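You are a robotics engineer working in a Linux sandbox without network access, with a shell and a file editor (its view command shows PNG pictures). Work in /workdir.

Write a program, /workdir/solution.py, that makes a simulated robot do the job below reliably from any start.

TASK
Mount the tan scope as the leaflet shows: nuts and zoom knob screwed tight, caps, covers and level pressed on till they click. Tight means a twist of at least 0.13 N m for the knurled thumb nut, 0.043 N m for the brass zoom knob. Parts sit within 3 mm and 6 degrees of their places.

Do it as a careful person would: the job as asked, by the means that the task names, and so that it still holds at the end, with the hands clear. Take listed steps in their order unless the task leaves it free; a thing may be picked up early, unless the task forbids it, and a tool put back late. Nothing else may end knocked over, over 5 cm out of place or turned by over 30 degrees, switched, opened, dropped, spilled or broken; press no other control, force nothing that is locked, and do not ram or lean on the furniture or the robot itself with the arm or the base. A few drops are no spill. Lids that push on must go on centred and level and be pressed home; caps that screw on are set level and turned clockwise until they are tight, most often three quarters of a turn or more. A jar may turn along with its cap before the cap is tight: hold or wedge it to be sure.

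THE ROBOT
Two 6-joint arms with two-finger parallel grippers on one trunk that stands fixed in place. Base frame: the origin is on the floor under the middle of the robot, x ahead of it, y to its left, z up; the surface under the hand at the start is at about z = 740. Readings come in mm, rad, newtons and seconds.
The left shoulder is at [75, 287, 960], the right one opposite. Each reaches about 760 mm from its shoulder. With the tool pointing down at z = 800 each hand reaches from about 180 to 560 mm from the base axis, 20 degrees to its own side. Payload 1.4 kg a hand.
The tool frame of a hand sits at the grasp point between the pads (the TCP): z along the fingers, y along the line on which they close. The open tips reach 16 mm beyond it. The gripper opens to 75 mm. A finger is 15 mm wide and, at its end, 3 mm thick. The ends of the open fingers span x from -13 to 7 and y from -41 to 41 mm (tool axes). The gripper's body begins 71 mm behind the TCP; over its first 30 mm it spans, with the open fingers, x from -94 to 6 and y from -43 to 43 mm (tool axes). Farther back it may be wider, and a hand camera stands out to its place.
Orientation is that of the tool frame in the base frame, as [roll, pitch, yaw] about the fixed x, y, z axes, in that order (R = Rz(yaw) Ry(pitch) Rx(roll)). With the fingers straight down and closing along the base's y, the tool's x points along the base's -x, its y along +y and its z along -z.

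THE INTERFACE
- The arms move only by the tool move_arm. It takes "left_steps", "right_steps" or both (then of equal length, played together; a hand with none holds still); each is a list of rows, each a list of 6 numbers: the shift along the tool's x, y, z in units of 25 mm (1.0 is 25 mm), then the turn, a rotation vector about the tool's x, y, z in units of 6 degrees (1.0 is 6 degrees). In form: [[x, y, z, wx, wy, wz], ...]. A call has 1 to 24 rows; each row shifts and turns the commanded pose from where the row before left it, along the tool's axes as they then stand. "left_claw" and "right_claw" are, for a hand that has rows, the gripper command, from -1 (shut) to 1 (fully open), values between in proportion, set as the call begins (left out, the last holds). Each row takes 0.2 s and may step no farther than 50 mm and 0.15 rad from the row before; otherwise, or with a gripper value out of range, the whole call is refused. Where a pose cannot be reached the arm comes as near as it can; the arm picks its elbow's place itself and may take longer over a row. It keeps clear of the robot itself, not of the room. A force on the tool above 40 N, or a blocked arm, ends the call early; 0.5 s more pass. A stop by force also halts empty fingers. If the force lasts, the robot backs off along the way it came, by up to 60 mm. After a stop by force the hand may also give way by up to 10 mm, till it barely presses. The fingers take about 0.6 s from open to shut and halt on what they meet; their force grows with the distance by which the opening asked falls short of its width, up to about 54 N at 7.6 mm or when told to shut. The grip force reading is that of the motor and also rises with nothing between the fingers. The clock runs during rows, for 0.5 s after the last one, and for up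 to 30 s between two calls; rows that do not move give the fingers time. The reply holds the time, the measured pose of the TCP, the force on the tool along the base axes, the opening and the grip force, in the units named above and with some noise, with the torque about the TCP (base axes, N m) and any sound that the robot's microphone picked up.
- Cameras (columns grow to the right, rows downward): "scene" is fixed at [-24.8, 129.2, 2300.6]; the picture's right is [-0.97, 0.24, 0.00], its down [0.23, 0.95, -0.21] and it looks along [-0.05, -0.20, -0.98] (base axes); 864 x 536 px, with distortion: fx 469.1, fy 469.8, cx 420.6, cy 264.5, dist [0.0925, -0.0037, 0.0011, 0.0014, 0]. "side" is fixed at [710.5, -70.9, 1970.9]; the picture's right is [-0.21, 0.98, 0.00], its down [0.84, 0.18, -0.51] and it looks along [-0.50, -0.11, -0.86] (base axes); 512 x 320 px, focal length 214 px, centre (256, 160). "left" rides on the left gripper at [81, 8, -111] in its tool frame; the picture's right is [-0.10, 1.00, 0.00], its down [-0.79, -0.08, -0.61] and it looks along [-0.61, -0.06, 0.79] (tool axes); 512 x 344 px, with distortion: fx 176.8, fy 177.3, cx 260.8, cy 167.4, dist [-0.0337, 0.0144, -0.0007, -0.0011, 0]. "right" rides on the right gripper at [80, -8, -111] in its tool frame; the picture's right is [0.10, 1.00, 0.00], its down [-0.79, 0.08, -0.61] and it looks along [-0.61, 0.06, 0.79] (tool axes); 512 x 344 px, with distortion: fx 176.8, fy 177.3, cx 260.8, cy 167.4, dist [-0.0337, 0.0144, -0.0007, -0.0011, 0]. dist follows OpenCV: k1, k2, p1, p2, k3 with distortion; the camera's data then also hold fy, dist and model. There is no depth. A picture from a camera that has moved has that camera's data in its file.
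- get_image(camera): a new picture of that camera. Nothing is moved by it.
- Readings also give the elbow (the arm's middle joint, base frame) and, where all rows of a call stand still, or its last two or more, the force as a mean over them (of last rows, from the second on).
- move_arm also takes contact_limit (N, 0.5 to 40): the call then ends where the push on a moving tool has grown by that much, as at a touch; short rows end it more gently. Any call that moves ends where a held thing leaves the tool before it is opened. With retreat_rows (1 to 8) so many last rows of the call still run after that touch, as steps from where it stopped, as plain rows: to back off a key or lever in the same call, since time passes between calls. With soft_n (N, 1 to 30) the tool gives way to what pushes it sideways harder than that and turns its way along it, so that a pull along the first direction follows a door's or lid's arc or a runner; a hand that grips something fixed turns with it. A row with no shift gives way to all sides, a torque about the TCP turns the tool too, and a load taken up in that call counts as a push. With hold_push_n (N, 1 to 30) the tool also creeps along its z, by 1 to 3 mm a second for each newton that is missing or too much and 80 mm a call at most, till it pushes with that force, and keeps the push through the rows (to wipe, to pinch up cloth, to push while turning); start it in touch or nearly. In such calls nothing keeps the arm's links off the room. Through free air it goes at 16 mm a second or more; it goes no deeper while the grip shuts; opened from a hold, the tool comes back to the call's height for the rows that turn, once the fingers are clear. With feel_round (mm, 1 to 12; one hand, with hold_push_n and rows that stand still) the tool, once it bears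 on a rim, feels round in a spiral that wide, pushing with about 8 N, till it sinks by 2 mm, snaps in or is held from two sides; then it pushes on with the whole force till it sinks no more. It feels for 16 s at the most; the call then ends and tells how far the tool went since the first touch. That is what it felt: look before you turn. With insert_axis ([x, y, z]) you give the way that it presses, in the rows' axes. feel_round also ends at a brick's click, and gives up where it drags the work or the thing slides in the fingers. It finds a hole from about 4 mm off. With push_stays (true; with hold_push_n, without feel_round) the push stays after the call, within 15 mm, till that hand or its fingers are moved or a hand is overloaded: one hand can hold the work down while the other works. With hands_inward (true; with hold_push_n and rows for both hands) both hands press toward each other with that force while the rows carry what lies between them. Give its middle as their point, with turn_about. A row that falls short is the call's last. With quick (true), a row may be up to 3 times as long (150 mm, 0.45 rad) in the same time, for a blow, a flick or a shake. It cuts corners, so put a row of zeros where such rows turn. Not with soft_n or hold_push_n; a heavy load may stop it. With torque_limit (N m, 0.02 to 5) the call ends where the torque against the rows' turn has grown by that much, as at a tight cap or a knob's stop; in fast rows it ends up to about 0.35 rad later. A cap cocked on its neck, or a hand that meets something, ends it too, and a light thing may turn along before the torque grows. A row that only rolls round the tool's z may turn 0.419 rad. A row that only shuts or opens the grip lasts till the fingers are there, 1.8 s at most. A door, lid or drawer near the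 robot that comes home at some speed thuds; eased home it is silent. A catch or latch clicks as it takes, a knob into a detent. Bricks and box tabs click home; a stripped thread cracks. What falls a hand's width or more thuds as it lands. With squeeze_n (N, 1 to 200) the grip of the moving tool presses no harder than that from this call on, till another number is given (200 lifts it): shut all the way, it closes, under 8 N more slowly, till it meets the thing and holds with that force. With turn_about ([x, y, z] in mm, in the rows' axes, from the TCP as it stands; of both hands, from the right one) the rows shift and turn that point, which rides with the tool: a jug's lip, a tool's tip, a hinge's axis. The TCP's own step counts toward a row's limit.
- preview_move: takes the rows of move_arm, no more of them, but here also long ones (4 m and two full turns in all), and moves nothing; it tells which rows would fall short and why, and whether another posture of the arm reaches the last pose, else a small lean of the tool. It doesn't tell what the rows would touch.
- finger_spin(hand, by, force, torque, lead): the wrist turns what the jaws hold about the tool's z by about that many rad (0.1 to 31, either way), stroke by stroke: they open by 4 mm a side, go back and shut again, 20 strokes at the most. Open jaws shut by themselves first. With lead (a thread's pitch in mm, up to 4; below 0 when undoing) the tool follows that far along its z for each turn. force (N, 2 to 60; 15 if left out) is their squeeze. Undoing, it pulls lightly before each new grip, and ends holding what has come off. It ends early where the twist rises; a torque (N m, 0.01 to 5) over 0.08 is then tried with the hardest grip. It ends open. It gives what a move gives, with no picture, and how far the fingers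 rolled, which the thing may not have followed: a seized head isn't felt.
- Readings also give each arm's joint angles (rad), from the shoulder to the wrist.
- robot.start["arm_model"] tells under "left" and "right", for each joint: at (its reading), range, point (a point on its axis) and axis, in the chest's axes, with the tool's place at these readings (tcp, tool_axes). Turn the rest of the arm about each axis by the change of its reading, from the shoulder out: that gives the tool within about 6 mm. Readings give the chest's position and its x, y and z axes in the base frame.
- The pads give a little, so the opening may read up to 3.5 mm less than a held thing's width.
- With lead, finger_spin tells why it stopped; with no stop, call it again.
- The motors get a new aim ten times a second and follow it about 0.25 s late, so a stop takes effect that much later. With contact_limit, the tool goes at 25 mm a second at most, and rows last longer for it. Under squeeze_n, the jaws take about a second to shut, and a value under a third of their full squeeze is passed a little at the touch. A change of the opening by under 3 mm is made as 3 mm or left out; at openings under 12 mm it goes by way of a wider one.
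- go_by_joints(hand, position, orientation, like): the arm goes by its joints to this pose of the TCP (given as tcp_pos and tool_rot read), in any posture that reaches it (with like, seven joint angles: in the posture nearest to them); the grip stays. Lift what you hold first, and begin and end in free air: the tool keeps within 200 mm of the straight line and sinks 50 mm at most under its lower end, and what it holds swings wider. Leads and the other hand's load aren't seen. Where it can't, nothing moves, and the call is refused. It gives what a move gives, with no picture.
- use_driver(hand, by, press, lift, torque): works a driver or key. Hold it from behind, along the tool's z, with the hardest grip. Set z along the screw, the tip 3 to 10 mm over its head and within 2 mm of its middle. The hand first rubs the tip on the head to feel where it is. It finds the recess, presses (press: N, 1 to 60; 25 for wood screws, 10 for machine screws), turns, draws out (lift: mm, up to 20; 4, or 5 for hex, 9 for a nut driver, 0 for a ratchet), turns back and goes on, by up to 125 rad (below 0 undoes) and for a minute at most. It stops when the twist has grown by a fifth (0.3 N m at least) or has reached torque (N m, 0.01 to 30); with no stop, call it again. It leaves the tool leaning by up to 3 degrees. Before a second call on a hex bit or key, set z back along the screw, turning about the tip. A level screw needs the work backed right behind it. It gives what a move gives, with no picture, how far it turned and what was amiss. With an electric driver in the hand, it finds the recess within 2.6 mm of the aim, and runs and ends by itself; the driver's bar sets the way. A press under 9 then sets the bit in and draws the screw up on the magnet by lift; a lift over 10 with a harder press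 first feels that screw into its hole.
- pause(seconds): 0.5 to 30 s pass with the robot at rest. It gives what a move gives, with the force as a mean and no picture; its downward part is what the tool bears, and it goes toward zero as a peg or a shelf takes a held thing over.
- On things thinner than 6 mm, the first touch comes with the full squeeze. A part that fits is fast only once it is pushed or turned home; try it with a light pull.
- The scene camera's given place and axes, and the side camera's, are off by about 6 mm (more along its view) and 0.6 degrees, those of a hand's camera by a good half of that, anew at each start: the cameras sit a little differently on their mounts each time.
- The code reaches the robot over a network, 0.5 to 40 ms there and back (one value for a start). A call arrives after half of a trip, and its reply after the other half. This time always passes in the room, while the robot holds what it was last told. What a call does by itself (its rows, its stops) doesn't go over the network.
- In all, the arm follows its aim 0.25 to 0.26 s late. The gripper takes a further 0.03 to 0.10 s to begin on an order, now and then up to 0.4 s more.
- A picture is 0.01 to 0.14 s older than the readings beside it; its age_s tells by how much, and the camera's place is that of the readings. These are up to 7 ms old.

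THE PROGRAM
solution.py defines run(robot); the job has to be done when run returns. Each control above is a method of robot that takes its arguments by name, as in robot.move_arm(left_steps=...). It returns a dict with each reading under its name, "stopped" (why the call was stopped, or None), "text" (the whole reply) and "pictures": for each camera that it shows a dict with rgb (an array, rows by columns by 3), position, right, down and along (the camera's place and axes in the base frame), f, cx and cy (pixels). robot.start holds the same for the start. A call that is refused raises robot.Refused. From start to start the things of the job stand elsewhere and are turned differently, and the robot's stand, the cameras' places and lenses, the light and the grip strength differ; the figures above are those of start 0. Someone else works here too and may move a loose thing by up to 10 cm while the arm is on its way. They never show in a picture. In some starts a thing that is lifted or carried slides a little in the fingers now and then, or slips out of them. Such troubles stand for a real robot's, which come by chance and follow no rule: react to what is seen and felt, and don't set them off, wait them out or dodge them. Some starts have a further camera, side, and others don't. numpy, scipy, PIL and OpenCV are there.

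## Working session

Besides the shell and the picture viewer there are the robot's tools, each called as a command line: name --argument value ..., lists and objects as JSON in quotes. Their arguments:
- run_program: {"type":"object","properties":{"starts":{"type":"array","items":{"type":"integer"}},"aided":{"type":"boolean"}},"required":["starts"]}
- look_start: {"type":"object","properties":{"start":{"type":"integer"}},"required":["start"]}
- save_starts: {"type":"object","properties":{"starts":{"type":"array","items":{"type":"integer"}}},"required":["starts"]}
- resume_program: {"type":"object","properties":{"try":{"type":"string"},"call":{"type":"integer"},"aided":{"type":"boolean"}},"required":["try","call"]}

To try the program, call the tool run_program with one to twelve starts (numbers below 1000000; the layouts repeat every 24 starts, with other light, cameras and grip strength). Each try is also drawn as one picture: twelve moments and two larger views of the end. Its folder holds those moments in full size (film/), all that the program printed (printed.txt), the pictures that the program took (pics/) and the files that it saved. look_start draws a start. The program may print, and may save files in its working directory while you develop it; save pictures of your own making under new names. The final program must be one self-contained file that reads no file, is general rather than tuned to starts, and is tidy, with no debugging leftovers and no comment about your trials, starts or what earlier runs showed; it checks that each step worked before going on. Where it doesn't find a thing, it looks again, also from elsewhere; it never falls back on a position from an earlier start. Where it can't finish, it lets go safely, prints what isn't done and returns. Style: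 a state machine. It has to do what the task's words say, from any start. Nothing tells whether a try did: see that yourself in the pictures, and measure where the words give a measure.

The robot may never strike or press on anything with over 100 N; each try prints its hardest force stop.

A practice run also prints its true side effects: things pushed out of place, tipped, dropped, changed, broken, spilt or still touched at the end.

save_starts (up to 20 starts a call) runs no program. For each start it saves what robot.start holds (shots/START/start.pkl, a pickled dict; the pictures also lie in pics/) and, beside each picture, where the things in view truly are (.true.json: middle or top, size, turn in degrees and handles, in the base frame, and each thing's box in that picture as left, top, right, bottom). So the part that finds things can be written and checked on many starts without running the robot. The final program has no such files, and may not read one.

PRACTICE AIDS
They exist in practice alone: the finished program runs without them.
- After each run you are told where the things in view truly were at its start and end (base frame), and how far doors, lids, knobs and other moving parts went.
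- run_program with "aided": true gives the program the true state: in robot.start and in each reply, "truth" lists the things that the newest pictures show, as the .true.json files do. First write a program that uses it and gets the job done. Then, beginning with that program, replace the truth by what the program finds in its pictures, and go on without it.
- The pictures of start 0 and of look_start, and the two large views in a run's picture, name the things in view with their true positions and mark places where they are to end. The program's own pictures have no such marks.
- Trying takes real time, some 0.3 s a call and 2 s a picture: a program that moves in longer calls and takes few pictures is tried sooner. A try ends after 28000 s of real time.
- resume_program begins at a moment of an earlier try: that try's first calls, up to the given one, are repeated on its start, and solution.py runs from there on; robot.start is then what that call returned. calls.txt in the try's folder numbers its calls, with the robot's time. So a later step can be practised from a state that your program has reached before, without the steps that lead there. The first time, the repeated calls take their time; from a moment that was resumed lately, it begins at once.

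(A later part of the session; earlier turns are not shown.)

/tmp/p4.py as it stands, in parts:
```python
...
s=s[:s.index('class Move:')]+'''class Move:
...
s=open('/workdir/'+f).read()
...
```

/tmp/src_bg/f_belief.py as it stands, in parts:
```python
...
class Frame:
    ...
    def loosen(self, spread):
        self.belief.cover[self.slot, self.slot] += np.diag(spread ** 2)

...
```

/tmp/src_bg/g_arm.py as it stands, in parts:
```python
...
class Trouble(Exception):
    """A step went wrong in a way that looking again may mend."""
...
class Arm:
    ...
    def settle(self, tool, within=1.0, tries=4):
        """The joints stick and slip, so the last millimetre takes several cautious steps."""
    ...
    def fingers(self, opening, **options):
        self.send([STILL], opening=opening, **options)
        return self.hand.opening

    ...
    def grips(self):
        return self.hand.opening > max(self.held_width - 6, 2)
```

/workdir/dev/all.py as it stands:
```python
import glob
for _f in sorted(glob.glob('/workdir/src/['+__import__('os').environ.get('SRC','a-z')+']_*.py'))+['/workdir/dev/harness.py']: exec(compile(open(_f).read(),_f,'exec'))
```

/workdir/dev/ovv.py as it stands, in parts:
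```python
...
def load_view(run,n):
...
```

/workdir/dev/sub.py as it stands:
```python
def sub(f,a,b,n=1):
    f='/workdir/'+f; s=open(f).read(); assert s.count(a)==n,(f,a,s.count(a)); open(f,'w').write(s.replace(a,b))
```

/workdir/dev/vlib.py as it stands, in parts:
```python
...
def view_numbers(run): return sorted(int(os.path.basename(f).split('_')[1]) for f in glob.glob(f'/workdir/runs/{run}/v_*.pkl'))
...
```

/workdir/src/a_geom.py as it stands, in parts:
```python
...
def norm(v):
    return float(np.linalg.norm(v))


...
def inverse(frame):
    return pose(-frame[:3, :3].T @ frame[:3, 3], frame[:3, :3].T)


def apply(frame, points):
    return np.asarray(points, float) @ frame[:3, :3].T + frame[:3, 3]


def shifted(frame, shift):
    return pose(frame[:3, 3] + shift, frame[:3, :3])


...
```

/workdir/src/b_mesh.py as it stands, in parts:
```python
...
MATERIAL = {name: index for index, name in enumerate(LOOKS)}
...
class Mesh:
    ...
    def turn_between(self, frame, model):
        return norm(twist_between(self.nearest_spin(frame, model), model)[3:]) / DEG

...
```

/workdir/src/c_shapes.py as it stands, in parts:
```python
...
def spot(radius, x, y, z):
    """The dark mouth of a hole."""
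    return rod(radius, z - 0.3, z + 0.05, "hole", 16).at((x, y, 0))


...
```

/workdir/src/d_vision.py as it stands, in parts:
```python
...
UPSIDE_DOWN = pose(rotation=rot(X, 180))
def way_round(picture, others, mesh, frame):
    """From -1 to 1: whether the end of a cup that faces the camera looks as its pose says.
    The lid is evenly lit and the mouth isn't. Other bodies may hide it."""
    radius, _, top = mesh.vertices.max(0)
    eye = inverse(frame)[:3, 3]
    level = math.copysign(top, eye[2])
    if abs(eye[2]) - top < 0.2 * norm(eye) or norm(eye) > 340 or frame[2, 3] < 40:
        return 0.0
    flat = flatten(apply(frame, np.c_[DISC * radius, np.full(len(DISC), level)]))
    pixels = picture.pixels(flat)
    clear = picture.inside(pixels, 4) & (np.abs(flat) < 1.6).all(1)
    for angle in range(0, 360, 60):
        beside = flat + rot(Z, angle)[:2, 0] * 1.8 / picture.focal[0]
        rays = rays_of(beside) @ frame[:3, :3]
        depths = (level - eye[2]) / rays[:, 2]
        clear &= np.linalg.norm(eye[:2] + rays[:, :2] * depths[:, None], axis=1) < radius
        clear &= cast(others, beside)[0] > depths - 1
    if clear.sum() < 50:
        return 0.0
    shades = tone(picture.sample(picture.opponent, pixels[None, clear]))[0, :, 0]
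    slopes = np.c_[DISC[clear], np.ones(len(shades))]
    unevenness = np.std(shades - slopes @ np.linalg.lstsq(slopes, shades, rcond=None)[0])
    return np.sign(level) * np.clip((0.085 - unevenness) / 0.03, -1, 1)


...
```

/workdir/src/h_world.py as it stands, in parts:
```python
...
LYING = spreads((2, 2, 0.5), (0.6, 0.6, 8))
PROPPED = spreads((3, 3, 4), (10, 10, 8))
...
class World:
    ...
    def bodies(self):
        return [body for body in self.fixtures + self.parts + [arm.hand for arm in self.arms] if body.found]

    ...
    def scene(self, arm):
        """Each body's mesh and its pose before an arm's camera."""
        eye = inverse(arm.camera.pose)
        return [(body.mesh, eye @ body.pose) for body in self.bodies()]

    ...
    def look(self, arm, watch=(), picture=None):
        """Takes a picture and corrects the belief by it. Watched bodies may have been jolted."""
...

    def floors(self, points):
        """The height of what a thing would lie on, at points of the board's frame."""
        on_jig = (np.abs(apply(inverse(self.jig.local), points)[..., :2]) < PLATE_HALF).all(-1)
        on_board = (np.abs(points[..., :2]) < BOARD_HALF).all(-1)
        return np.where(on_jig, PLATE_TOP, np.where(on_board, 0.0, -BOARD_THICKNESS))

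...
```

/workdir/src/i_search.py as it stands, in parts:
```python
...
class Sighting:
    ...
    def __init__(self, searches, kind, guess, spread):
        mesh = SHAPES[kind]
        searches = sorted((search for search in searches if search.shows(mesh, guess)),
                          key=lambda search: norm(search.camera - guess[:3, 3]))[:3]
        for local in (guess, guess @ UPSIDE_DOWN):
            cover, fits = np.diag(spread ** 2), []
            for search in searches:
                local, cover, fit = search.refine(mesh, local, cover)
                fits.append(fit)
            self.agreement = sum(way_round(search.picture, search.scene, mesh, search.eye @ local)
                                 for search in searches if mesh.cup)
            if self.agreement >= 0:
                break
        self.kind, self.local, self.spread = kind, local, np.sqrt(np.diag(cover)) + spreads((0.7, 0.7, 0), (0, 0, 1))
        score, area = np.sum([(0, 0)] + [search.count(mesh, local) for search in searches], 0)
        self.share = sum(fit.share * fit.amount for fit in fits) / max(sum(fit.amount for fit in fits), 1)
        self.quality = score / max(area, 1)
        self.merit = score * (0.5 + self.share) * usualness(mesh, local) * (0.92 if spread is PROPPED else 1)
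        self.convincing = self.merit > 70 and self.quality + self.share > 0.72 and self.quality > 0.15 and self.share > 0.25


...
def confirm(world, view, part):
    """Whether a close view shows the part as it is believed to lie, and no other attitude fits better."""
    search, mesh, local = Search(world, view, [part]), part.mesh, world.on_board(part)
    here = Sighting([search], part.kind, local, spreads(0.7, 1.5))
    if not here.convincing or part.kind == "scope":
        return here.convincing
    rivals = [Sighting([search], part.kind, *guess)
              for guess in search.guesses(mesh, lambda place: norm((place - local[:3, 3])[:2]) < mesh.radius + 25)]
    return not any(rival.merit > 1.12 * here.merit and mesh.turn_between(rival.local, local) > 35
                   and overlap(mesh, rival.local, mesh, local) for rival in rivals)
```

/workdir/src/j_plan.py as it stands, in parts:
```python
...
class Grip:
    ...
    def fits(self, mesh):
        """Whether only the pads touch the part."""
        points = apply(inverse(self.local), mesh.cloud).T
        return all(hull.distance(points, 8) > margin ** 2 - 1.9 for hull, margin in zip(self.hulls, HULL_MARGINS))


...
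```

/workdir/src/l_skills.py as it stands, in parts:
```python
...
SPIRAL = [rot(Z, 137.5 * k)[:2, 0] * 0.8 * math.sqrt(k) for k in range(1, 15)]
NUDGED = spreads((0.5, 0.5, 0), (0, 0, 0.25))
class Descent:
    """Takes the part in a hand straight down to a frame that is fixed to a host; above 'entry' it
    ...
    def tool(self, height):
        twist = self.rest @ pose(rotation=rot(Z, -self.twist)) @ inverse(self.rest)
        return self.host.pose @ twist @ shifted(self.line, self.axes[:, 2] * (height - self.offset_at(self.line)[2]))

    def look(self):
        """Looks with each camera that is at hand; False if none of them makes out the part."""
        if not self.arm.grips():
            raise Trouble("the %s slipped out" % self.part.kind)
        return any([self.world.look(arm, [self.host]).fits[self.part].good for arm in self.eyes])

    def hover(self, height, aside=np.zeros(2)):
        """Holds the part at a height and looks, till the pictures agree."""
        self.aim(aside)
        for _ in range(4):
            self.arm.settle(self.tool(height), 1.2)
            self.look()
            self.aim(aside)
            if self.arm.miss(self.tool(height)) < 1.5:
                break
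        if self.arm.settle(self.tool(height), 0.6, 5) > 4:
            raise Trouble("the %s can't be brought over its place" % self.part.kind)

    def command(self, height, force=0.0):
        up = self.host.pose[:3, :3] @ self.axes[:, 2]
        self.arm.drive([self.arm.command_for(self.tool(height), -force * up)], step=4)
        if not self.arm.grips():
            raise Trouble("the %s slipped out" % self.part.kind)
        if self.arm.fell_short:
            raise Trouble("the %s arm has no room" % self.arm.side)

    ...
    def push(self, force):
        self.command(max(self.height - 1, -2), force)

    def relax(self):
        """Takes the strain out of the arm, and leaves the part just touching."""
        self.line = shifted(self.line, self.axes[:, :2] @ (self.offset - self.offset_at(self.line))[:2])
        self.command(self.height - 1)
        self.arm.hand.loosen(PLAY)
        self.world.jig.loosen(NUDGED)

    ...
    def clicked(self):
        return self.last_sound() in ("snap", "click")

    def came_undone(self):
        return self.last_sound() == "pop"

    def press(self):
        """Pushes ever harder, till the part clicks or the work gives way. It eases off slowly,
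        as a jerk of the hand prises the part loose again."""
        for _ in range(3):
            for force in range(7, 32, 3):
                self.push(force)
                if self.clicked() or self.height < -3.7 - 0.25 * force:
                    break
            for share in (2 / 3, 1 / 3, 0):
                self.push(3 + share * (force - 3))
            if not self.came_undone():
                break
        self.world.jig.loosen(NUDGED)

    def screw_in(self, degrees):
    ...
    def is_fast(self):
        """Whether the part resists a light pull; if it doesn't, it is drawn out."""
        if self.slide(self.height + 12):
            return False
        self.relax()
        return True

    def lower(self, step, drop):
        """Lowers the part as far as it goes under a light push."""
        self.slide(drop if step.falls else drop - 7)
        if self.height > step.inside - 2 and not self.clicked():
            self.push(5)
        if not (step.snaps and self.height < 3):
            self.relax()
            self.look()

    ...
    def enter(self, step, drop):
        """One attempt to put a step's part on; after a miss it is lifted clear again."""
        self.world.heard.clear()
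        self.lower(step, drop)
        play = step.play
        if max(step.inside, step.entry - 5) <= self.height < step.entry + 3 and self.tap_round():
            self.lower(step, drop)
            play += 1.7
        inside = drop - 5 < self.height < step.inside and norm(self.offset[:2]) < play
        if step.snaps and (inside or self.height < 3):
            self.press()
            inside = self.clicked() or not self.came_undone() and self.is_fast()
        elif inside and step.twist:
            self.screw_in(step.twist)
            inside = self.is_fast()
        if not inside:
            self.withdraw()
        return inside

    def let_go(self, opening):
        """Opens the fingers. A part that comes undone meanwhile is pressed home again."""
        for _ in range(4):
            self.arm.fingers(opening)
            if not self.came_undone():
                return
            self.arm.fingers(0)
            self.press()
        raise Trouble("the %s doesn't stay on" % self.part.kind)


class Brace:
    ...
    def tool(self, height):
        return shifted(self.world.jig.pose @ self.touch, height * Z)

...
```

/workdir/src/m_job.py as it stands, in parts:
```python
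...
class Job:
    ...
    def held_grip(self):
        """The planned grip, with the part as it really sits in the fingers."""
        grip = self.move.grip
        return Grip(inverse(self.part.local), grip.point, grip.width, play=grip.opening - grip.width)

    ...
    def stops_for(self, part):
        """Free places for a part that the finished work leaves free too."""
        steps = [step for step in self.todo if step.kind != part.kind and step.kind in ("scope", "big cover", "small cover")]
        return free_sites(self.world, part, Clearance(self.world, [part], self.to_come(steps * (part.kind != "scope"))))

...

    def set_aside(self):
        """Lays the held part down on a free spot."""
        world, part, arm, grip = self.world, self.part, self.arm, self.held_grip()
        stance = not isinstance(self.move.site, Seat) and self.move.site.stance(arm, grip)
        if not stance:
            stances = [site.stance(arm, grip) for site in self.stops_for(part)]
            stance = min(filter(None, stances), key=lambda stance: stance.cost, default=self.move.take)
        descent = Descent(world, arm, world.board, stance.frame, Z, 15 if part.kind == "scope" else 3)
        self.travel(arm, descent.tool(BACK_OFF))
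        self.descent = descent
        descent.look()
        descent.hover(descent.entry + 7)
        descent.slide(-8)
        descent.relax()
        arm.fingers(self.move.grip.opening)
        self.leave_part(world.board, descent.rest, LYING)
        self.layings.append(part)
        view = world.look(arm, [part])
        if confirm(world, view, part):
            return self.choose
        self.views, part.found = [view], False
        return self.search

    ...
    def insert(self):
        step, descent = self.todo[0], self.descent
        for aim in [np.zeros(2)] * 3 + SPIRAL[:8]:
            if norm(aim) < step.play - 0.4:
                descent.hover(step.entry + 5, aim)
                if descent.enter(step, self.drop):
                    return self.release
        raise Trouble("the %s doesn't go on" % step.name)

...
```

```bash
cd /workdir; cat dev/harness.py | head -80; grep -n "def steady_rests" -A32 src/j_plan.py; grep -n "def free_sites" -A32 src/j_plan.py; grep -n "class Body" -A60 src/f_belief.py | head -90
```

```text
# development harness: logging, checkpoints, truth helpers
import pickle, sys, time, os, json, glob, traceback
np.set_printoptions(precision=2, suppress=True, linewidth=200)
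LOGF=None
def log(*a):
    global LOGF
    if LOGF is None: LOGF=open('log.txt','a')
    print(*a,file=LOGF,flush=True)
class Rec:
    "wraps the robot: counts and stores calls"
    def __init__(s,robot,n=0): s.r=robot; s.start=robot.start; s.Refused=robot.Refused; s.n=n; s.truth=robot.start.get('truth'); s.f=open('calls.pkl','ab'); s.t=robot.start.get('time_s',0); s.put('start',{},robot.start)
    def put(s,name,kw,d):
        d=dict(d)
        if name=='start' and 'pictures' in d: d['pictures']={k:v for k,v in d['pictures'].items() if k in('left','right')}
        elif d.get('pictures'): d['pictures']={k:{a:b for a,b in v.items() if a!='rgb'} for k,v in d['pictures'].items()}
        pickle.dump((s.n,name,kw,d),s.f); s.f.flush()
    def __getattr__(s,name):
        if name.startswith('__'): raise AttributeError(name)
        def call(**kw):
            s.n+=1; d=getattr(s.r,name)(**kw); s.put(name,kw,d); s.t=d.get('time_s',s.t)
            if d.get('truth'): s.truth=d['truth']
            if 'time_s' in d: s.last=d
            return d
        return call
    def __reduce__(s): return (int,(s.n,))
def calls(run):
    f=open(f'/workdir/runs/{run}/calls.pkl','rb'); out=[]
    while True:
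        try: out.append(pickle.load(f))
        except EOFError: return out
import io
class _P(pickle.Pickler):
    def persistent_id(s,o):
        if isinstance(o,type) and o.__name__ in globals() and globals()[o.__name__] is o and o.__module__==__name__: return o.__name__
class _U(pickle.Unpickler):
    def persistent_load(s,p): return globals()[p]
def dumps(o): b=io.BytesIO(); _P(b).dump(o); return b.getvalue()
def loads(b): return _U(io.BytesIO(b)).load()
def checkpoint(rec,obj,tag):
    open(f'ck_{tag}.pkl','wb').write(dumps((rec.n,obj))); log('CK',tag,'call',rec.n,'t',rec.t)
def restore(robot,run,tag):
    n,obj=loads(open(glob.glob(f'/workdir/runs/{run}*/ck_{tag}.pkl')[0],'rb').read())
    rec=Rec(robot,n); w=getattr(obj,'world',obj)
    for a in w.arms: a.robot=rec
    return rec,obj
TN={'tan scope':'scope','plain ring strap':'plain strap','ring strap with red seat':'red strap','knurled thumb nut':'nut','red spirit level':'level','brass zoom knob':'knob','large turret cap':'large cap','small turret cap':'small cap','big lens cover':'big cover','small lens cover':'small cover'}
def alltruth(start):
    seen={}
    for f in glob.glob(f'/workdir/shots/{start%24}/pics/*.true.json'):
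        for t in json.load(open(f))['things']: seen[(t['name'],tuple(t['centre']))]=t
    return [seen[k] for k in sorted(seen)]
def truth_pose(t):
    n,c,yaw=TN.get(t['name']),np.array(t['centre']),t['yaw']
    if n=='scope': return pose([c[0]+.3,c[1]+.3,786.4])
    if n in('plain strap','red strap','level') and t['tilt']>60: return pose(c,rot(Z,yaw+90)@rot(X,90))@pose(-SHAPES[n].centre)
    if n=='large cap' and t['tilt']>60: return pose(c,rot(Z,yaw)@rot(X,90))
    if n=='plain strap': return pose(c-[0,0,10],rot(Z,yaw+90))
    if n=='red strap': return pose(c-[0,0,13.3],rot(Z,yaw+90))
    if n=='level': return pose(c-[0,0,9.3],rot(Z,yaw+90))
    if n in('knob','large cap'): return pose(c)
    if n=='small cap': return pose(c,rot(Y,-90))
    if n=='big cover': return pose(c,rot(X,90))
    if n=='small cover': return pose(c,rot(X,-90))
    if n=='nut': return pose(c+[0,0,.3],rot(Z,yaw+90)@rot(Y,90))
def seed(w,things):
    B=[t for t in things if t['name']=='green work board'][0]['centre']
    w.board.set(None,pose([B[0],B[1],752]),spreads((3,3,.5),.05))
    for t in things:
        k=TN.get(t['name'])
        if k:
            p=next(p for p in w.parts if p.kind==k and not p.found); p.found=True
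            p.set(w.board,inverse(w.board.pose)@truth_pose(t),spreads((1,1,.3),(.5,.5,2)))
def overlay(w,arm,pic,sc=2,crop=(0,0,512,250),g=.7):
    sn=w.scene(arm); E=Edges(pic,sn,[i for i,b in enumerate(w.bodies()) if b.kind!='table'],3,1.5 if sc>2 else 2.5)
    im=(255*(pic.rgb[crop[1]:crop[3],crop[0]:crop[2],::-1]/255)**g).astype(np.uint8); im=cv2.resize(im,None,fx=sc,fy=sc,interpolation=cv2.INTER_CUBIC)
    if len(E.flat):
        m,c=E.match(np.zeros(len(E.flat)),1.5)
        for p,cc,mm in zip((pic.pixels(E.flat)-crop[:2]+.5)*sc-.5,c,m): cv2.circle(im,(int(round(p[0])),int(round(p[1]))),0 if sc<4 else 1,(0,255,0) if cc>.3 and abs(mm)<.7 else (0,0,255),-1)
    return im[::-1,::-1].copy()
def grid(ims,cols,out='/tmp/m.png'):
278:def steady_rests(part):
279-    """The attitudes in which a part is laid down: upright, or on its side."""
280-    rests = part.mesh.rests
281-    if part.kind == "scope":
282-        return [rest for rest in rests if 0.75 < rest[2, 2] < 0.95]
283-    upright = [rest for rest in rests if rest[2, 2] > 0.999 and part.kind not in ("nut", "knob")]
284-    return upright + [rest for rest in rests if abs(rest[2, 2]) < 0.04 and (part.mesh.round or abs(rest[2, 1]) > 0.999)]
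285-
286-
287-def free_sites(world, part, clearance):
288-    """Ways to lay a part down again on roomy spots all along the board; the scope also has its cradle."""
289-    cell, corner = 5.0, -BOARD_HALF - 200
290-    free = np.zeros(np.int32(-2 * corner / cell), np.uint8)
291-    free[40:-40, 40:-40] = 1
292-    taken = np.clip((apply(clearance.to_board, clearance.things)[:, :2] - corner) / cell, 0, np.array(free.shape) - 1)
293-    free[tuple(taken.astype(int).T)] = 0
294-    rooms = cell * cv2.distanceTransform(free, cv2.DIST_L2, 3)
295-    spots = np.mgrid[-120:121:15, -330:331:15, 0:1].reshape(3, -1).T
296-    places = apply(world.board.pose, spots)
297-    remoteness = np.abs(places[:, 0] - 360) / 12 + np.abs(np.abs(places[:, 1]) - 170) / 15
298-    lanes = np.digitize(places[:, 1], (-220, -80, 80, 220))
299-    frames = [ON_STANDS["scope"] @ pose(rotation=rot(Z, yaw)) for yaw in (0, 180) if part.kind == "scope"]
300-    for rest in steady_rests(part):
301-        for yaw in range(0, 360 // len(part.mesh.spins) if rest[2, 2] > 0.999 else 360, 30):
302-            laid = pose(rotation=rot(Z, yaw)) @ pose(-apply(rest, part.mesh.centre) * (1, 1, 0)) @ rest
303-            foot = np.unique(np.rint(apply(laid, part.mesh.cloud)[:, :2] / 10) * 10, axis=0)
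304-            room = rooms[tuple(np.moveaxis((spots[:, None, :2] + foot - corner) / cell, -1, 0).astype(int))].min(1)
305-            for lane in np.unique(lanes[room > 16]):
306-                merit = np.where((room > 16) & (lanes == lane), np.minimum(room, 50) - remoteness, -np.inf)
307-                frames.append(shifted(laid, spots[merit.argmax()]))
308-    return [Site(clearance, world.board.pose @ frame @ part.mesh.spins) for frame in frames]
309-
310-
287:def free_sites(world, part, clearance):
288-    """Ways to lay a part down again on roomy spots all along the board; the scope also has its cradle."""
289-    cell, corner = 5.0, -BOARD_HALF - 200
290-    free = np.zeros(np.int32(-2 * corner / cell), np.uint8)
291-    free[40:-40, 40:-40] = 1
292-    taken = np.clip((apply(clearance.to_board, clearance.things)[:, :2] - corner) / cell, 0, np.array(free.shape) - 1)
293-    free[tuple(taken.astype(int).T)] = 0
294-    rooms = cell * cv2.distanceTransform(free, cv2.DIST_L2, 3)
295-    spots = np.mgrid[-120:121:15, -330:331:15, 0:1].reshape(3, -1).T
296-    places = apply(world.board.pose, spots)
297-    remoteness = np.abs(places[:, 0] - 360) / 12 + np.abs(np.abs(places[:, 1]) - 170) / 15
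298-    lanes = np.digitize(places[:, 1], (-220, -80, 80, 220))
299-    frames = [ON_STANDS["scope"] @ pose(rotation=rot(Z, yaw)) for yaw in (0, 180) if part.kind == "scope"]
300-    for rest in steady_rests(part):
301-        for yaw in range(0, 360 // len(part.mesh.spins) if rest[2, 2] > 0.999 else 360, 30):
302-            laid = pose(rotation=rot(Z, yaw)) @ pose(-apply(rest, part.mesh.centre) * (1, 1, 0)) @ rest
303-            foot = np.unique(np.rint(apply(laid, part.mesh.cloud)[:, :2] / 10) * 10, axis=0)
304-            room = rooms[tuple(np.moveaxis((spots[:, None, :2] + foot - corner) / cell, -1, 0).astype(int))].min(1)
305-            for lane in np.unique(lanes[room > 16]):
306-                merit = np.where((room > 16) & (lanes == lane), np.minimum(room, 50) - remoteness, -np.inf)
307-                frames.append(shifted(laid, spots[merit.argmax()]))
308-    return [Site(clearance, world.board.pose @ frame @ part.mesh.spins) for frame in frames]
309-
310-
311-class Move:
312-    """An arm takes a part with one grip at one site and leaves it at another."""
313-
314-    def __init__(self, arm, grip, start, end, cost):
315-        self.arm, self.grip, self.site, self.cost = arm, grip, end, cost
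316-        self.take, self.leave = start.stance(arm, grip), end.stance(arm, grip)
317-
318-
319-def cheapest_chain(costs, stages):
99:class Body(Frame):
100-    """A frame with a shape. It takes part in the scene once it has been found."""
101-
102-    def __init__(self, belief, kind, parent=None, spread=None):
103-        super().__init__(belief, parent, pose(), spreads(0, 0) if spread is None else spread)
104-        self.kind = kind
105-        self.found = spread is not None
106-
107-    @property
108-    def mesh(self):
109-        return SHAPES[self.kind]
110-
111-
112-class Linkage:
113-    """Where an arm's links truly are: each joint has an offset, some backlash and some sag."""
114-
115-    SPREAD = DEG * np.r_[[1.8] * 6, 0.12, 0, 0, 0, 0.1, 0.1, 0, 0.06, 0.08, 0.2, 0.2, 0]
116-    EXPECTED = DEG * np.r_[[0.0] * 6, 0.2, 0, 0, 0, 0.05, 0.05, 0, 0.08, 0.08, 0.1, 0.1, 0]
117-
118-    def __init__(self, belief, side):
119-        self.belief, self.side = belief, side
120-        self.slot = belief.enrol(self, self.SPREAD)
121-        self.values = self.EXPECTED.copy()
122-        self.lag, self.load = np.zeros(6), 0.0
123-        self.joints = self.reading = self.pose = None
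124-
125-    def lag_at(self, joints):
126-        """On which side of its backlash each joint will be after a steady move to these angles."""
127-        return np.clip(self.lag + (joints - self.joints) / np.maximum(self.values[6:12], 0.08 * DEG), -1, 1)
128-
129-    def causes(self, joints, lag):
130-        torques = gravity_torques(*chain(self.side, joints), self.load)
131-        return np.c_[np.eye(6), -np.diag(lag), np.diag(torques)]
132-
133-    def follow(self, joints, reading):
134-        if self.joints is not None:
135-            self.lag = self.lag_at(joints)
136-        self.joints, self.reading = joints, reading
137-        self.effects = self.causes(joints, self.lag)
138-        self.residue = inverse(forward(self.side, joints)) @ reading
139-        self.correct(0.0)
140-
141-    def correct(self, change):
142-        self.values = self.values + change
143-        self.true_joints = self.joints + self.effects @ self.values
144-        tool, self.points, self.axes = chain(self.side, self.true_joints)
145-        self.pose = tool @ self.residue
146-
147-    def motion(self):
148-        rows = np.zeros((6, len(self.belief.cover)))
149-        rows[:, self.slot] = np.r_[np.cross(self.points, self.axes).T, self.axes.T] @ self.effects
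150-        return rows
151-
152-    def joints_for(self, links):
153-        """The joint readings at which the last link truly has this pose; may be a stack."""
154-        true = solve(self.side, links @ inverse(self.residue))
155-        if true.ndim > 1:
156-            return true - self.values[:6]
157-        lag = np.clip(self.lag + (true - self.true_joints) / (0.06 * DEG), -1, 1)
158-        return true - self.causes(true, lag) @ self.values
159-
```

```bash
cd /workdir; grep -n "def render" -A32 dev/fake.py; cat src/g_arm.py | sed -n 1,178p
```

```text
# ---------------------------------------------------------------------------
# One arm: its readings, its moves and its fingers
# ---------------------------------------------------------------------------

WIDEST = 75.0
SCOPE_WEIGHT = 0.55
PLAY = spreads(1.2, 0.25)
STILL = [0.0] * 6


class Trouble(Exception):
    """A step went wrong in a way that looking again may mend."""


def reading_of(reply, side):
    return pose(reply[side + "_tcp_pos"], Rotation.from_euler("xyz", reply[side + "_tool_rot"]).as_matrix())


class Hand(Frame):
    """The tool frame: the last link and a little play that changes as the arm moves."""

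    kind, found, opening = "hand", True, WIDEST

    @property
    def mesh(self):
        return hand_shape(round(self.opening, 1))


class Arm:
    def __init__(self, robot, belief, side, heard):
        self.robot, self.side, self.heard = robot, side, heard
        self.sign = 1 if side == "left" else -1
        self.links = Linkage(belief, side)
        self.hand = Hand(belief, self.links, pose(), PLAY)
        self.command = reading_of(robot.start, side)
        self.mount = inverse(self.command) @ Picture(robot.start["pictures"][side]).given
        self.camera = Frame(belief, self.hand, self.mount, spreads((3, 2.5, 4), 0.3))
        self.held = self.held_width = self.gain = None
        self.trim, self.mishaps = np.zeros(6), []
        self.links.follow(joints_from_reading(side, robot.start[side + "_joint angles"]), self.command)
        self.take(robot.start)

    @property
    def tool(self):
        return self.hand.pose

    def follow(self, joints, reading):
        keep = math.exp(-travel_between(self.links.reading, reading) / 300)
        lag = self.links.lag
        self.links.follow(joints, reading)
        self.hand.correct(-(1 - keep) * twist_between(pose(), self.hand.local))
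        self.hand.forget(keep, PLAY * math.sqrt(1.005 - keep ** 2 + 0.02 * abs(lag - self.links.lag)[0]))

    def take(self, reply):
        """Takes in the readings after a call."""
        self.follow(joints_from_reading(self.side, reply[self.side + "_joint angles"]), reading_of(reply, self.side))
        self.hand.opening = reply[self.side + "_gripper_width"]
        text = reply.get("text", "")
        self.stopped, self.fell_short = reply.get("stopped"), "short by" in text
        self.heard += [line for line in text.splitlines() if line.startswith("heard")]

    def picture(self):
        """A new picture. Its camera's place tells whether the arm has crept since the last readings."""
        picture = Picture(self.robot.get_image(camera=self.side)["pictures"][self.side])
        reading, links = picture.given @ inverse(self.mount), self.links
        if travel_between(links.reading, reading) > 0.6:
            self.follow(solve(self.side, reading @ inverse(links.residue)), reading)
        return picture

    def joints_for(self, tools):
        return self.links.joints_for(tools @ inverse(self.hand.local))

    def tool_at(self, joints):
        return self.reading_at(joints + self.links.effects @ self.links.values) @ self.hand.local

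    def balls_at(self, tools, opening):
        return Balls(self.side, self.joints_for(tools), opening)

    def shyness(self, tools):
        """A cost for tool poses near those where something has just gone wrong."""
        return sum(5 * np.exp(-(travel_between(tools, mishap) / 60) ** 2) for mishap in self.mishaps)

    def reading_at(self, joints):
        return forward(self.side, joints) @ self.links.residue

    def command_for(self, tool, force=(0, 0, 0)):
        """The command under which the soft joints hold the tool at a pose while it pushes with a force."""
        joints = self.joints_for(tool)
        _, points, axes = chain(self.side, joints)
        bend = np.cross(axes, tool[:3, 3] - points) @ force / STIFFNESS
        return nudged(self.reading_at(joints + bend), self.trim)

    def send(self, rows, opening=None, **options):
        options[self.side + "_steps"] = rows
        if opening is not None:
            options[self.side + "_claw"] = float(np.clip(2 * opening / WIDEST - 1, -1, 1))
        self.take(self.robot.move_arm(**options))

    def drive(self, commands, rest=0, step=45.0, **options):
        """Takes the commanded pose through these poses, a row or more each; False if the move was stopped."""
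        rows = []
        for command in commands:
            start, twist = self.command, twist_between(self.command, command)
            count = math.ceil(max(norm(twist[:3]) / step, norm(twist[3:]) / (0.4 if "quick" in options else 0.14), 0.1))
            for share in np.arange(1, count + 1) / count:
                move = inverse(self.command) @ nudged(start, share * twist)
                rows.append(np.r_[move[:3, 3] / 25, rotvec(move) / (6 * DEG)].tolist())
                self.command = nudged(start, share * twist)
        rows += [STILL] * rest
        for part in np.array_split(rows, math.ceil(len(rows) / 24)):
            self.send(part.tolist(), **options)
            if self.stopped or self.fell_short:
                self.command = self.links.reading
                return False
        return True

    def glide(self, tool, step=10.0, gain=1.0, **options):
        """Moves the tool straight to a pose, 'step' millimetres a row at most."""
        twist = gain * twist_between(self.links.reading, self.reading_at(self.joints_for(tool)))
        count = max(math.ceil(norm(twist[:3]) / step), math.ceil(norm(twist[3:]) / (step / 100)), 1)
        return self.drive([nudged(self.command, twist * k / count) for k in range(1, count + 1)], **options)

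    def miss(self, tool):
        twist = twist_between(self.tool, tool)
        return math.hypot(norm(twist[:3]), 25 * norm(twist[3:]))

    def settle(self, tool, within=1.0, tries=4):
        """The joints stick and slip, so the last millimetre takes several cautious steps."""
        for _ in range(tries):
            miss = self.miss(tool)
            if miss < within or norm(self.command[:3, 3] - self.links.reading[:3, 3]) > 14:
                break
            self.glide(tool, 6.0, max(0.55, 1 - 1 / miss))
        if self.miss(tool) < 4:
            self.trim = twist_between(self.links.reading, self.command)
        return self.miss(tool)

    def sweep(self, path, **options):
        """Follows a finely sampled joint path, easing in and out."""
        commands = [self.command] + [self.reading_at(joints) for joints in path[1:]]
        steps = [twist_between(a, b) for a, b in zip(commands, commands[1:])]
        length = np.r_[0, np.cumsum([max(norm(step[:3]) / 42, norm(step[3:]) / 0.13) for step in steps])]
        count = math.ceil(length[-1] + 2)
        speeds = np.minimum(np.minimum(np.arange(1, count + 1) / 2, np.arange(count, 0, -1) / 3), 1)
        rows = []
        for mark in np.cumsum(speeds) / speeds.sum() * length[-1]:
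            k = min(np.searchsorted(length, mark), len(steps)) - 1
            rows.append(nudged(commands[k], steps[k] * (mark - length[k]) / max(length[k + 1] - length[k], 1e-9)))
        arrived = self.drive(rows, rest=1, **options)
        # After a stop the command is known only roughly, and every rest in free air tells a little about it.
        self.command = nudged(self.command, 0.25 * twist_between(self.command, self.links.reading))
        return arrived

    def fingers(self, opening, **options):
        self.send([STILL], opening=opening, **options)
        return self.hand.opening

    def pick_up(self, part, grip):
        """The shut pads centre the part and square it, unless it was far askew;
        along them it stays where it was seen."""
        part.hand_to(self.hand)
        ideal = inverse(grip.local)
        seen, point = part.mesh.nearest_spin(part.local, ideal), apply(ideal, grip.point)
        slip, tilt = (apply(seen, grip.point) - point) * (1, 0, 1), twist_between(ideal, seen)[3:]
        askew = (tilt - np.clip(tilt, -5 * DEG, 5 * DEG)) * (0.7, 0, 0.7)
        part.local = pose(point + slip, turn(askew + Y * tilt)) @ pose(-point) @ ideal
        squareness = (0.4, 2, 0.4) if part.mesh.round else (1.2, 2, 1.2)
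        part.forget(np.array([1, 0, 1, 0, 1, 0]), spreads((0.6, 0.2, 0.6), squareness + np.abs(askew) / DEG))
        self.held, self.held_width = part, self.hand.opening
        self.links.load = SCOPE_WEIGHT if part.kind == "scope" else 0.0

    def part_with(self):
        self.held, self.links.load = None, 0.0

    def grips(self):
        return self.hand.opening > max(self.held_width - 6, 2)
```

```bash
cd /workdir; cat dev/vlib.py | head -40; cat dev/t32.py | head -30; ls runs | tail -14; grep -n "hole" src/*.py dev/fake.py | head; grep -n "cast(" dev/fake.py
```

```text
_s=open('/workdir/dev/ovv.py').read(); exec(_s[:_s.index("if __name__")]); exec(open('/workdir/dev/wrap.py').read())
def log(*a): pass
def save(*a): pass
class R: n=0; t=0; truth=None
CTX['rec']=R()
class V: pass
def view_of(run,n):
    pic,scene,kinds=load_view(run+'/../'+run if 0 else run,n); v=V(); v.picture=pic; v.eye=scene[kinds.index('board')][1]
    v.moving=[s for s,k in zip(scene,kinds) if k=='hand']; v.guesses={}; return v
def view_numbers(run): return sorted(int(os.path.basename(f).split('_')[1]) for f in glob.glob(f'/workdir/runs/{run}/v_*.pkl'))
def first_ck(run): return loads(open(sorted(glob.glob(f'/workdir/runs/{run}/ck_*choose.pkl'))[0],'rb').read())
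# t32.py RUN views(n,n) kind x,y : sightings of a kind near a place
exec(open('/workdir/dev/vlib.py').read())
run=sys.argv[1]; ns=[int(n) for n in sys.argv[2].split(',')]; kind=sys.argv[3]; near=np.array(eval(sys.argv[4]))
f=[f for f in sorted(glob.glob(f'/workdir/runs/{run}/ck_*.pkl')) if int(f.split('ck_')[1][:4])<=max(ns[0],12)][-1]
j=loads(open(f,'rb').read()); w=j.world
for p in w.parts:
    if p.kind==kind: p.found=False
views=[view_of(run,n) for n in ns]; searches=[Search(w,v) for v in views]; mesh=SHAPES[kind]; out=[]
for n,se in zip(ns,searches):
    for g in se.guesses(mesh,lambda p:norm(p[:2]-near)<60):
        t=Sighting(searches,kind,*g); out.append((t.merit,'%d %s %s a%.1f %s'%(n,'P' if g[1] is PROPPED else 'L',sg(t),t.agreement,w.bears(mesh,t.local))))
for o in sorted(out)[::-1][:int(sys.argv[5]) if len(sys.argv)>5 else 7]: print(o[1])
print()
026_start8
026_start9
027_start12
027_start13
027_start14
027_start15
027_start16
027_start17
027_start18
027_start19
027_start20
027_start21
027_start22
027_start23
src/b_mesh.py:21:    "hole": ((18, 17, 17), 0.45, 0.15, 6),
src/c_shapes.py:26:    """The dark mouth of a hole."""
src/c_shapes.py:27:    return rod(radius, z - 0.3, z + 0.05, "hole", 16).at((x, y, 0))
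src/c_shapes.py:72:    outline = [((0, -154), "hole"), ((23, -154), "hole"), ((23, -161.8), "black"), ((25.7, -161.8), "black"),
src/c_shapes.py:76:               ((17.5, 162.2), "hole"), ((17.5, 156), "hole"), ((0, 156), "hole")]
src/c_shapes.py:98:    return Mesh([lathe(profile, ["hole"] + ["steel"] * 5, 20)], ROUND, swell=0.8)
src/c_shapes.py:113:    top, inside = height / 2, "hole" if material == "black" else material
src/d_vision.py:269:            scatter = np.linalg.cholesky(0.75 * np.cov(best.T) + 0.25 * scatter @ scatter.T)
src/d_vision.py:321:        """Robust Gauss-Newton steps; the whole outline may seem a little swollen or shrunk."""
src/m_job.py:151:        """Ever more views: of a lost part's place from two sides, of the whole board, and of its parts from close by."""
20:        dep,own,mat,nor=cast(s.w.scene(a),a.flat); im=RGB[mat]*(1.05-.2*np.abs(nor[:,:1])*(mat>2)[:,None])
```

```bash
cd /workdir; cat dev/ovv.py | head -20; sed -n 10,30p dev/fake.py; cat > dev/t33.py <<'EOF'
# t33.py RUN... : unevenness of cup faces over all saved views
exec(open('/workdir/dev/vlib.py').read())
import collections
res=collections.defaultdict(list)
for run in sys.argv[1:]:
    for n in view_numbers(run):
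        try: pic,scene,kinds=load_view(run,n)
        except Exception as e: continue
        for i,(k,(m,f)) in enumerate(zip(kinds,scene)):
            if getattr(m,'cup',0):
                a=way_round(pic,scene[:i]+scene[i+1:],m,f)
                if a:
                    face='lid' if inverse(f)[2,3]>0 else 'mouth'
                    res[k,face].append((a,run[-2:],n,int(norm(f[:3,3]))))
for k in sorted(res):
    a=np.array([r[0] for r in res[k]]); print(k,len(a),np.histogram(a,[-1.01,-.8,-.4,0,.4,.8,1.01])[0],[(round(r[0],1),)+r[1:] for r in res[k] if r[0]<0][:14])
EOF
export OMP_NUM_THREADS=1; time python3 dev/t33.py 027_start12 027_start17 027_start18 027_start19 027_start21 027_start23
```

```text
# overlay viewer: ovv.py RUN n[,n..] [kind-to-zoom] [half] [scale]
exec(open('/workdir/dev/all.py').read())
def load_view(run,n):
    d=f'/workdir/runs/{run}'; f=glob.glob(f'{d}/v_{n:04d}_*.pkl')[0]; side=f[:-4].split('_')[-1]
    bodies,openings,gain=loads(open(f,'rb').read())
    if run not in _C: _C[run]={c[0]:c for c in calls(run) if c[1]=='get_image'}
    data=dict(_C[run][n][3]['pictures'][side]); 
    ps=sorted((p for p in glob.glob(f'{d}/pics/*.png') if not os.path.basename(p).startswith('000')),key=lambda p:int(os.path.basename(p).split('_')[0]))
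    p=ps[sorted(_C[run]).index(n)+len(ps)-len(_C[run])]; assert side in p
    data['rgb']=cv2.imread(p)[...,::-1]
    pic=Picture(data); pic.balance(gain if gain is not None else np.ones(3))
    k=iter(openings); scene=[(hand_shape(round(next(k),1)) if kind=='hand' else SHAPES[kind],fr) for kind,fr in bodies]
    return pic,scene,[b[0] for b in bodies]
_C={}
def draw(pic,scene,kinds,focus=None,half=40,sc=5,g=.6,marks=True):
    if focus is None: crop=(0,0,512,344)
    else:
        i=focus if isinstance(focus,int) else min((i for i,k in enumerate(kinds) if k==focus),key=lambda i:norm(scene[i][1][:3,3]-(0,-20,130)))
        c=pic.pixels(flatten(apply(scene[i][1],scene[i][0].centre))).round().astype(int); c=np.clip(c,half,(512-half,344-half)); crop=(c[0]-half,c[1]-half,c[0]+half,c[1]+half)
    im=(255*(pic.rgb[crop[1]:crop[3],crop[0]:crop[2],::-1]/255)**g).astype(np.uint8); im=cv2.resize(im,None,fx=sc,fy=sc,interpolation=cv2.INTER_CUBIC)
        s.start=pickle.load(open(f'/workdir/shots/{ST}/start.pkl','rb')); s.w=World(s); seed(s.w,alltruth(ST)); s.t=0
        for p in s.w.resting():
            if p.kind in ON_STANDS and norm(p.local[:3,3]-ON_STANDS[p.kind][:3,3])<6: continue
            if p.kind not in('scope','level'):
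                pts=apply(p.local,p.mesh.cloud); p.local=shifted(p.local,-Z*(pts[:,2]-s.w.floors(pts)).min())
        s.cmd={a.side:a.command.copy() for a in s.w.arms}; s.turn={}
        for a in s.w.arms: s.start['pictures'][a.side]=s.shoot(a)
    def shoot(s,a):
        d=dict(s.start['pictures'][a.side]); P=Picture(d); T=a.links.reading@a.mount
        if not hasattr(a,'flat'): a.flat=P.flat(np.moveaxis(np.mgrid[:P.height,:P.width][::-1],0,-1)).reshape(-1,2)
        dep,own,mat,nor=cast(s.w.scene(a),a.flat); im=RGB[mat]*(1.05-.2*np.abs(nor[:,:1])*(mat>2)[:,None])
        d.update(rgb=np.uint8(np.clip(cv2.GaussianBlur(im.reshape(P.height,P.width,3),(0,0),.6)+np.random.randn(P.height,P.width,3)*2,0,255)),position=T[:3,3],right=T[:3,0],down=T[:3,1],along=T[:3,2]); return d
    def get_image(s,camera): return {'stopped':None,'text':'','pictures':{camera:s.shoot(s.w.arms[camera=='right'])}}
    def lay(s,p,near,far):
        c0=apply(s.w.on_board(p),p.mesh.centre)
        for _ in range(500):
            rest=p.mesh.rests[RNG.integers(len(p.mesh.rests))] if near==0 else pose(-s.w.on_board(p)[:3,3]*(1,1,0))@s.w.on_board(p)
            L=pose((c0+rot(Z,RNG.uniform(0,360))@X*RNG.uniform(near,far))*(1,1,0),rot(Z,RNG.uniform(0,360)*(near==0) if p.kind!='scope' else RNG.uniform(-25,25)))@rest
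            if p.kind=='scope' and abs(L[1,1])<.8: continue
            pts=apply(L,p.mesh.cloud); f=s.w.floors(pts)
            C=Clearance(s.w,[p]); th=apply(C.to_board,C.things)
('big cover', 'lid') 111 [  0   0   0   0   0 111] []
('big cover', 'mouth') 229 [  4   7   5   9  25 179] [(np.float64(-0.7), '12', 548, 304), (np.float64(-0.7), '12', 559, 305), (np.float64(-1.0), '12', 566, 228), (np.float64(-0.7), '12', 568, 215), (np.float64(-0.5), '18', 59, 330), (np.float64(-1.0), '18', 114, 328), (np.float64(-0.9), '18', 128, 328), (np.float64(-0.9), '18', 132, 329), (np.float64(-0.3), '18', 473, 235), (np.float64(-0.0), '18', 475, 225), (np.float64(-0.2), '18', 913, 283), (np.float64(-0.2), '19', 637, 238), (np.float64(-0.1), '21', 688, 213), (np.float64(-0.8), '23', 459, 226)]
('large cap', 'lid') 290 [  0   0   4   6  12 268] [(np.float64(-0.2), '17', 22, 146), (np.float64(-0.3), '17', 24, 146), (np.float64(-0.0), '21', 971, 148), (np.float64(-0.1), '23', 825, 147)]
('small cap', 'lid') 133 [  0   0   0   0   1 132] []
('small cap', 'mouth') 22 [ 0  0  0  0  0 22] []
('small cover', 'lid') 42 [ 0  0  0  0  0 42] []
('small cover', 'mouth') 67 [ 0  1  3  6  2 55] [(np.float64(-0.1), '18', 416, 143), (np.float64(-0.2), '21', 1027, 238), (np.float64(-0.1), '21', 1031, 223), (np.float64(-0.7), '21', 1037, 222)]
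real	0m42.547s
user	0m38.253s
sys	0m2.181s
```

```bash
cd /workdir; cat dev/sub.py; grep -n "\.point\b" src/*.py; sed -n '/^class Grip/,/^def grip_at/p' src/j_plan.py; for r in runs/02[67]_start*; do grep -h "ENTER" $r/log.txt; done | awk '{k=$2" "$3; if ($0 ~ /True/) {h[n+1]++; n=0} else n++} END {for (i in h) print i, h[i]}' | sort -n | tr '\n' ';'; grep -h "ENTER.*True" runs/02[67]_start*/log.txt | awk '{print $0}' | grep -v "aim \[ *-*0\. *-*0\. *\]" | grep -E "aim \[ *-?[1-9]|aim \[.* -?[1-9]" | head
```

```text
def sub(f,a,b,n=1):
    f='/workdir/'+f; s=open(f).read(); assert s.count(a)==n,(f,a,s.count(a)); open(f,'w').write(s.replace(a,b))
src/g_arm.py:163:        seen, point = part.mesh.nearest_spin(part.local, ideal), apply(ideal, grip.point)
src/g_arm.py:164:        slip, tilt = (apply(seen, grip.point) - point) * (1, 0, 1), twist_between(ideal, seen)[3:]
src/j_plan.py:151:        self.local, self.point, self.width, self.cost = local, np.array(point, float), width, cost
src/j_plan.py:249:            point = apply(frame, grip.point)
src/m_job.py:118:        return Grip(inverse(self.part.local), grip.point, grip.width, play=grip.opening - grip.width)
class Grip:
    """A tool pose in a part's frame, with the part's width between the pads about a point of it."""

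    def __init__(self, local, point, width, cost=0.0, play=13.0):
        self.local, self.point, self.width, self.cost = local, np.array(point, float), width, cost
        self.opening = min(width + play, WIDEST)
        self.hulls = hand_hulls(width, self.opening)
        self.corners = np.vstack([hull.corners for hull in self.hulls])

    def fits(self, mesh):
        """Whether only the pads touch the part."""
        points = apply(inverse(self.local), mesh.cloud).T
        return all(hull.distance(points, 8) > margin ** 2 - 1.9 for hull, margin in zip(self.hulls, HULL_MARGINS))


def grip_at(point, closing, approach, width, depth, **details):
1 215;2 15;3 7;4 3;8 1;10 2;11 1;31 1;60 1;62 1;71 1;  ENTER near right nut True aim [-0.9 -1.8] h 4.7
  ENTER zoom knob True aim [-0.6  0.5] h 3.2
  ENTER near left nut True aim [-0.6  0.5] h 5.6
  ENTER near left nut True aim [-0.9 -1.8] h 5.1
  ENTER big cover True aim [ 1.4 -0.9] h -0.9
  ENTER near left nut True aim [-0.6  0.5] h 4.6
```

```bash
cd /workdir; cp -r src bak/src_6; cat > /tmp/ed.py <<'EOF'
import sys; sys.path.insert(0,'/workdir/dev')
from sub import sub
sub('src/d_vision.py','''    The lid is evenly lit and the mouth isn't. Other bodies may hide it."""''','''    The lid is evenly lit and the mouth isn't, though from afar it may seem so. Other bodies may hide it."""''')
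sub('src/d_vision.py','''    return np.sign(level) * np.clip((0.085 - unevenness) / 0.03, -1, 1)''','''    return np.sign(level) * np.clip((0.085 - unevenness) / 0.03, -1, np.clip((320 - norm(eye)) / 120, 0, 1))''')
sub('src/i_search.py','''            if self.agreement >= 0:
                break''','''            if self.agreement > (-0.1 if spread is LYING or spread is PROPPED else -0.7):
                break''')
sub('src/i_search.py','''    if not here.convincing or part.kind == "scope":
        return here.convincing
''','''    if not here.convincing or mesh.turn_between(here.local, local) > 35:
        return False
    if part.kind == "scope":
        return True
''')
sub('src/h_world.py','''    def floors(self, points):''','''    def seems_reversed(self, arm, picture, part):
        others = self.scene(arm)
        mesh, frame = others.pop(self.bodies().index(part))
        return mesh.cup and way_round(picture, others, mesh, frame) < -0.7

    def floors(self, points):''')
sub('src/l_skills.py','''        """Looks with each camera that is at hand; False if none of them makes out the part."""
        if not self.arm.grips():
            raise Trouble("the %s slipped out" % self.part.kind)
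        return any([self.world.look(arm, [self.host]).fits[self.part].good for arm in self.eyes])
''','''        """Looks with each camera that is at hand."""
        if not self.arm.grips():
            raise Trouble("the %s slipped out" % self.part.kind)
        views = [self.world.look(arm, [self.host]) for arm in self.eyes]
        if self.world.seems_reversed(self.arm, views[0].picture, self.part):
            self.part.local = self.part.local @ UPSIDE_DOWN
            raise Trouble("the %s is held the wrong way round" % self.part.kind)
''')
sub('src/l_skills.py','''        """Holds the part at a height and looks, till the pictures agree."""''','''        """Holds the part at a height and looks, till the pictures agree; False if it doesn't get there."""''')
sub('src/l_skills.py','''        if self.arm.settle(self.tool(height), 0.6, 5) > 4:
            raise Trouble("the %s can't be brought over its place" % self.part.kind)
''','''        return self.arm.settle(self.tool(height), 0.6, 5) < 4
''')
sub('src/l_skills.py','''        """Pushes ever harder, till the part clicks or the work gives way. It eases off slowly,
        as a jerk of the hand prises the part loose again."""
        for _ in range(3):
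            for force in range(7, 32, 3):
                self.push(force)
                if self.clicked() or self.height < -3.7 - 0.25 * force:
                    break
            for share in (2 / 3, 1 / 3, 0):
                self.push(3 + share * (force - 3))
            if not self.came_undone():
                break
        self.world.jig.loosen(NUDGED)
''','''        """Pushes ever harder, till the part clicks or the work gives way; whether it is home. After
        a click the push stays till the fingers are open, as a hand that eases off may prise the part loose."""
        self.world.jig.loosen(NUDGED)
        for force in range(7, 32, 3):
            self.push(force)
            if self.clicked():
                return True
            if self.height < -3.7 - 0.25 * force:
                break
        for share in (2 / 3, 1 / 3, 0):
            self.push(3 + share * (force - 3))
        return self.clicked() or not self.came_undone() and self.is_fast()
''')
sub('src/l_skills.py','''        if not (step.snaps and self.height < 3):
            self.relax()''','''        if not (step.snaps and (self.clicked() or self.height < 3)):
            self.relax()''')
sub('src/l_skills.py','''        if step.snaps and (inside or self.height < 3):
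            self.press()
            inside = self.clicked() or not self.came_undone() and self.is_fast()
''','''        if step.snaps and (inside or self.clicked() or self.height < 3):
            inside = self.press()
''')
sub('src/l_skills.py','''            self.arm.fingers(opening)
            if not self.came_undone():
                return
            self.arm.fingers(0)
            self.press()
''','''            self.arm.fingers(opening)
            if not self.came_undone():
                return
            self.command(1)
            self.arm.fingers(0)
            self.press()
''')
sub('src/m_job.py','''        for aim in [np.zeros(2)] * 3 + SPIRAL[:8]:
            if norm(aim) < step.play - 0.4:
                descent.hover(step.entry + 5, aim)
                if descent.enter(step, self.drop):
                    return self.release
''','''        for aim in [np.zeros(2)] * 2 + SPIRAL[1:5]:
            if not descent.hover(step.entry + 5, 0.38 * step.play * aim):
                raise Trouble("the %s can't be brought over its place" % step.name)
            if descent.enter(step, self.drop):
                return self.release
''')
sub('src/m_job.py','''    def set_aside(self):
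        """Lays the held part down on a free spot."""
        world, part, arm, grip = self.world, self.part, self.arm, self.held_grip()
        stance = not isinstance(self.move.site, Seat) and self.move.site.stance(arm, grip)
        if not stance:
            stances = [site.stance(arm, grip) for site in self.stops_for(part)]
            stance = min(filter(None, stances), key=lambda stance: stance.cost, default=self.move.take)
        descent = Descent(world, arm, world.board, stance.frame, Z, 15 if part.kind == "scope" else 3)
''','''    def resting_place(self):
        """Where to lay the held part: as planned, or on another free spot, or else as it hangs in the hand."""
        world, part, move, grip = self.world, self.part, self.move, self.held_grip()
        mounting = isinstance(move.site, Seat)
        stance = not mounting and move.site.stance(self.arm, grip)
        if not stance:
            stances = [site.stance(self.arm, grip) for site in self.stops_for(part)]
            stance = min(filter(None, stances), key=lambda stance: stance.cost, default=None)
        if stance:
            return stance.frame
        frame = (move.take if mounting else move.leave).tool @ part.local
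        points = apply(inverse(world.board.pose) @ frame, part.mesh.cloud)
        return shifted(frame, Z * max((world.floors(points) - points[:, 2]).max(), 0))

    def set_aside(self):
        world, part, arm = self.world, self.part, self.arm
        descent = Descent(world, arm, world.board, self.resting_place(), Z, 15 if part.kind == "scope" else 3)
''')
sub('src/j_plan.py','''        return [rest for rest in rests if 0.75 < rest[2, 2] < 0.95]''','''        return [rest for rest in rests if 0.2 < abs(rest[2, 2]) < 0.95 and rest[2, 2] > -0.5]''')
sub('dev/harness.py','''            s.n+=1; d=''','''            if s.n>CAP: raise SystemError('call cap')
            s.n+=1; d=''')
sub('dev/harness.py','''LOGF=None
def log''','''LOGF=None; CAP=2300
def log''')
sub('dev/fake.py','''        d.update(rgb=''','''        im=im*np.where(mat==MATERIAL['hole'],1+.9*nor[:,2]**2+.8*np.sin(dep*1.3),1)[:,None]
        d.update(rgb=''')
EOF
python3 /tmp/ed.py; sed -n 105,120p src/c_shapes.py; sed -n 240,256p src/j_plan.py; cat dev/t27.py
```

```text
def level_shape():
    return Mesh([block(span(0, 14.6), span(0, 7.6), (8, 19.7), "red"),
                 block(span(0, 11), span(0, 3.3), (18.7, 20.1), "lime"),
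                 rod(3, 0, 8, "black", 12)], 2)


def cup_shape(radius, height, bore, material):
    top, inside = height / 2, "hole" if material == "black" else material
    profile = [(0, top - 2.5), (bore, top - 2.5), (bore, -top), (radius, -top), (radius, top), (0, top)]
    return Mesh([lathe(profile, [inside] * 2 + [material] * 3, 28)], ROUND, cup=True)


# Sections of one finger: z, x from and to, y from and to, counted from the pad.
FINGER = [(-58, -92, 6, 2, 24), (-42, -55, 6, 1.6, 20), (-11.3, -28.4, 6, 0.7, 7.3), (14.7, -5.6, 6, -0.1, 2.6)]
PALM = (-94, 7), (-65, 65), (-200, -55)
        light = not part.mesh.round and part.kind != "scope"
        self.slants = [0, 7, -7, 14, -14, 21, -21, 28, -28] if askew and light else [0]

    def tools(self, grip):
        frames, tools, costs = super().tools(grip)
        if len(self.slants) == 1:
            return frames, tools, costs
        slanted = []
        for slant, (frame, tool) in itertools.product(self.slants, zip(frames, tools)):
            point = apply(frame, grip.point)
            slanted.append(pose(point, rot(unit(np.cross(tool[:3, 1], Z)), slant)) @ pose(-point) @ tool)
        count = len(self.slants)
        return (np.tile(frames, (count, 1, 1)), np.array(slanted),
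                np.tile(costs, count) + np.repeat(np.abs(self.slants) / 6, len(frames)))


class Seat(Site):
exec(open('/workdir/dev/vlib.py').read())
for run in sys.argv[1:]:
    ns=[n for n in view_numbers(run) if n>0][:4]; s=int(run.split('start')[1])
    j=first_ck(run); w=j.world
    for p in w.parts: p.found=False; p.parent=None
    views=[view_of(run,n) for n in ns]; t=time.process_time(); r=discover.__wrapped__(w,views)
    print(run,r,'%.0fs'%(time.process_time()-t),audit(w,alltruth(s)),flush=True)
```

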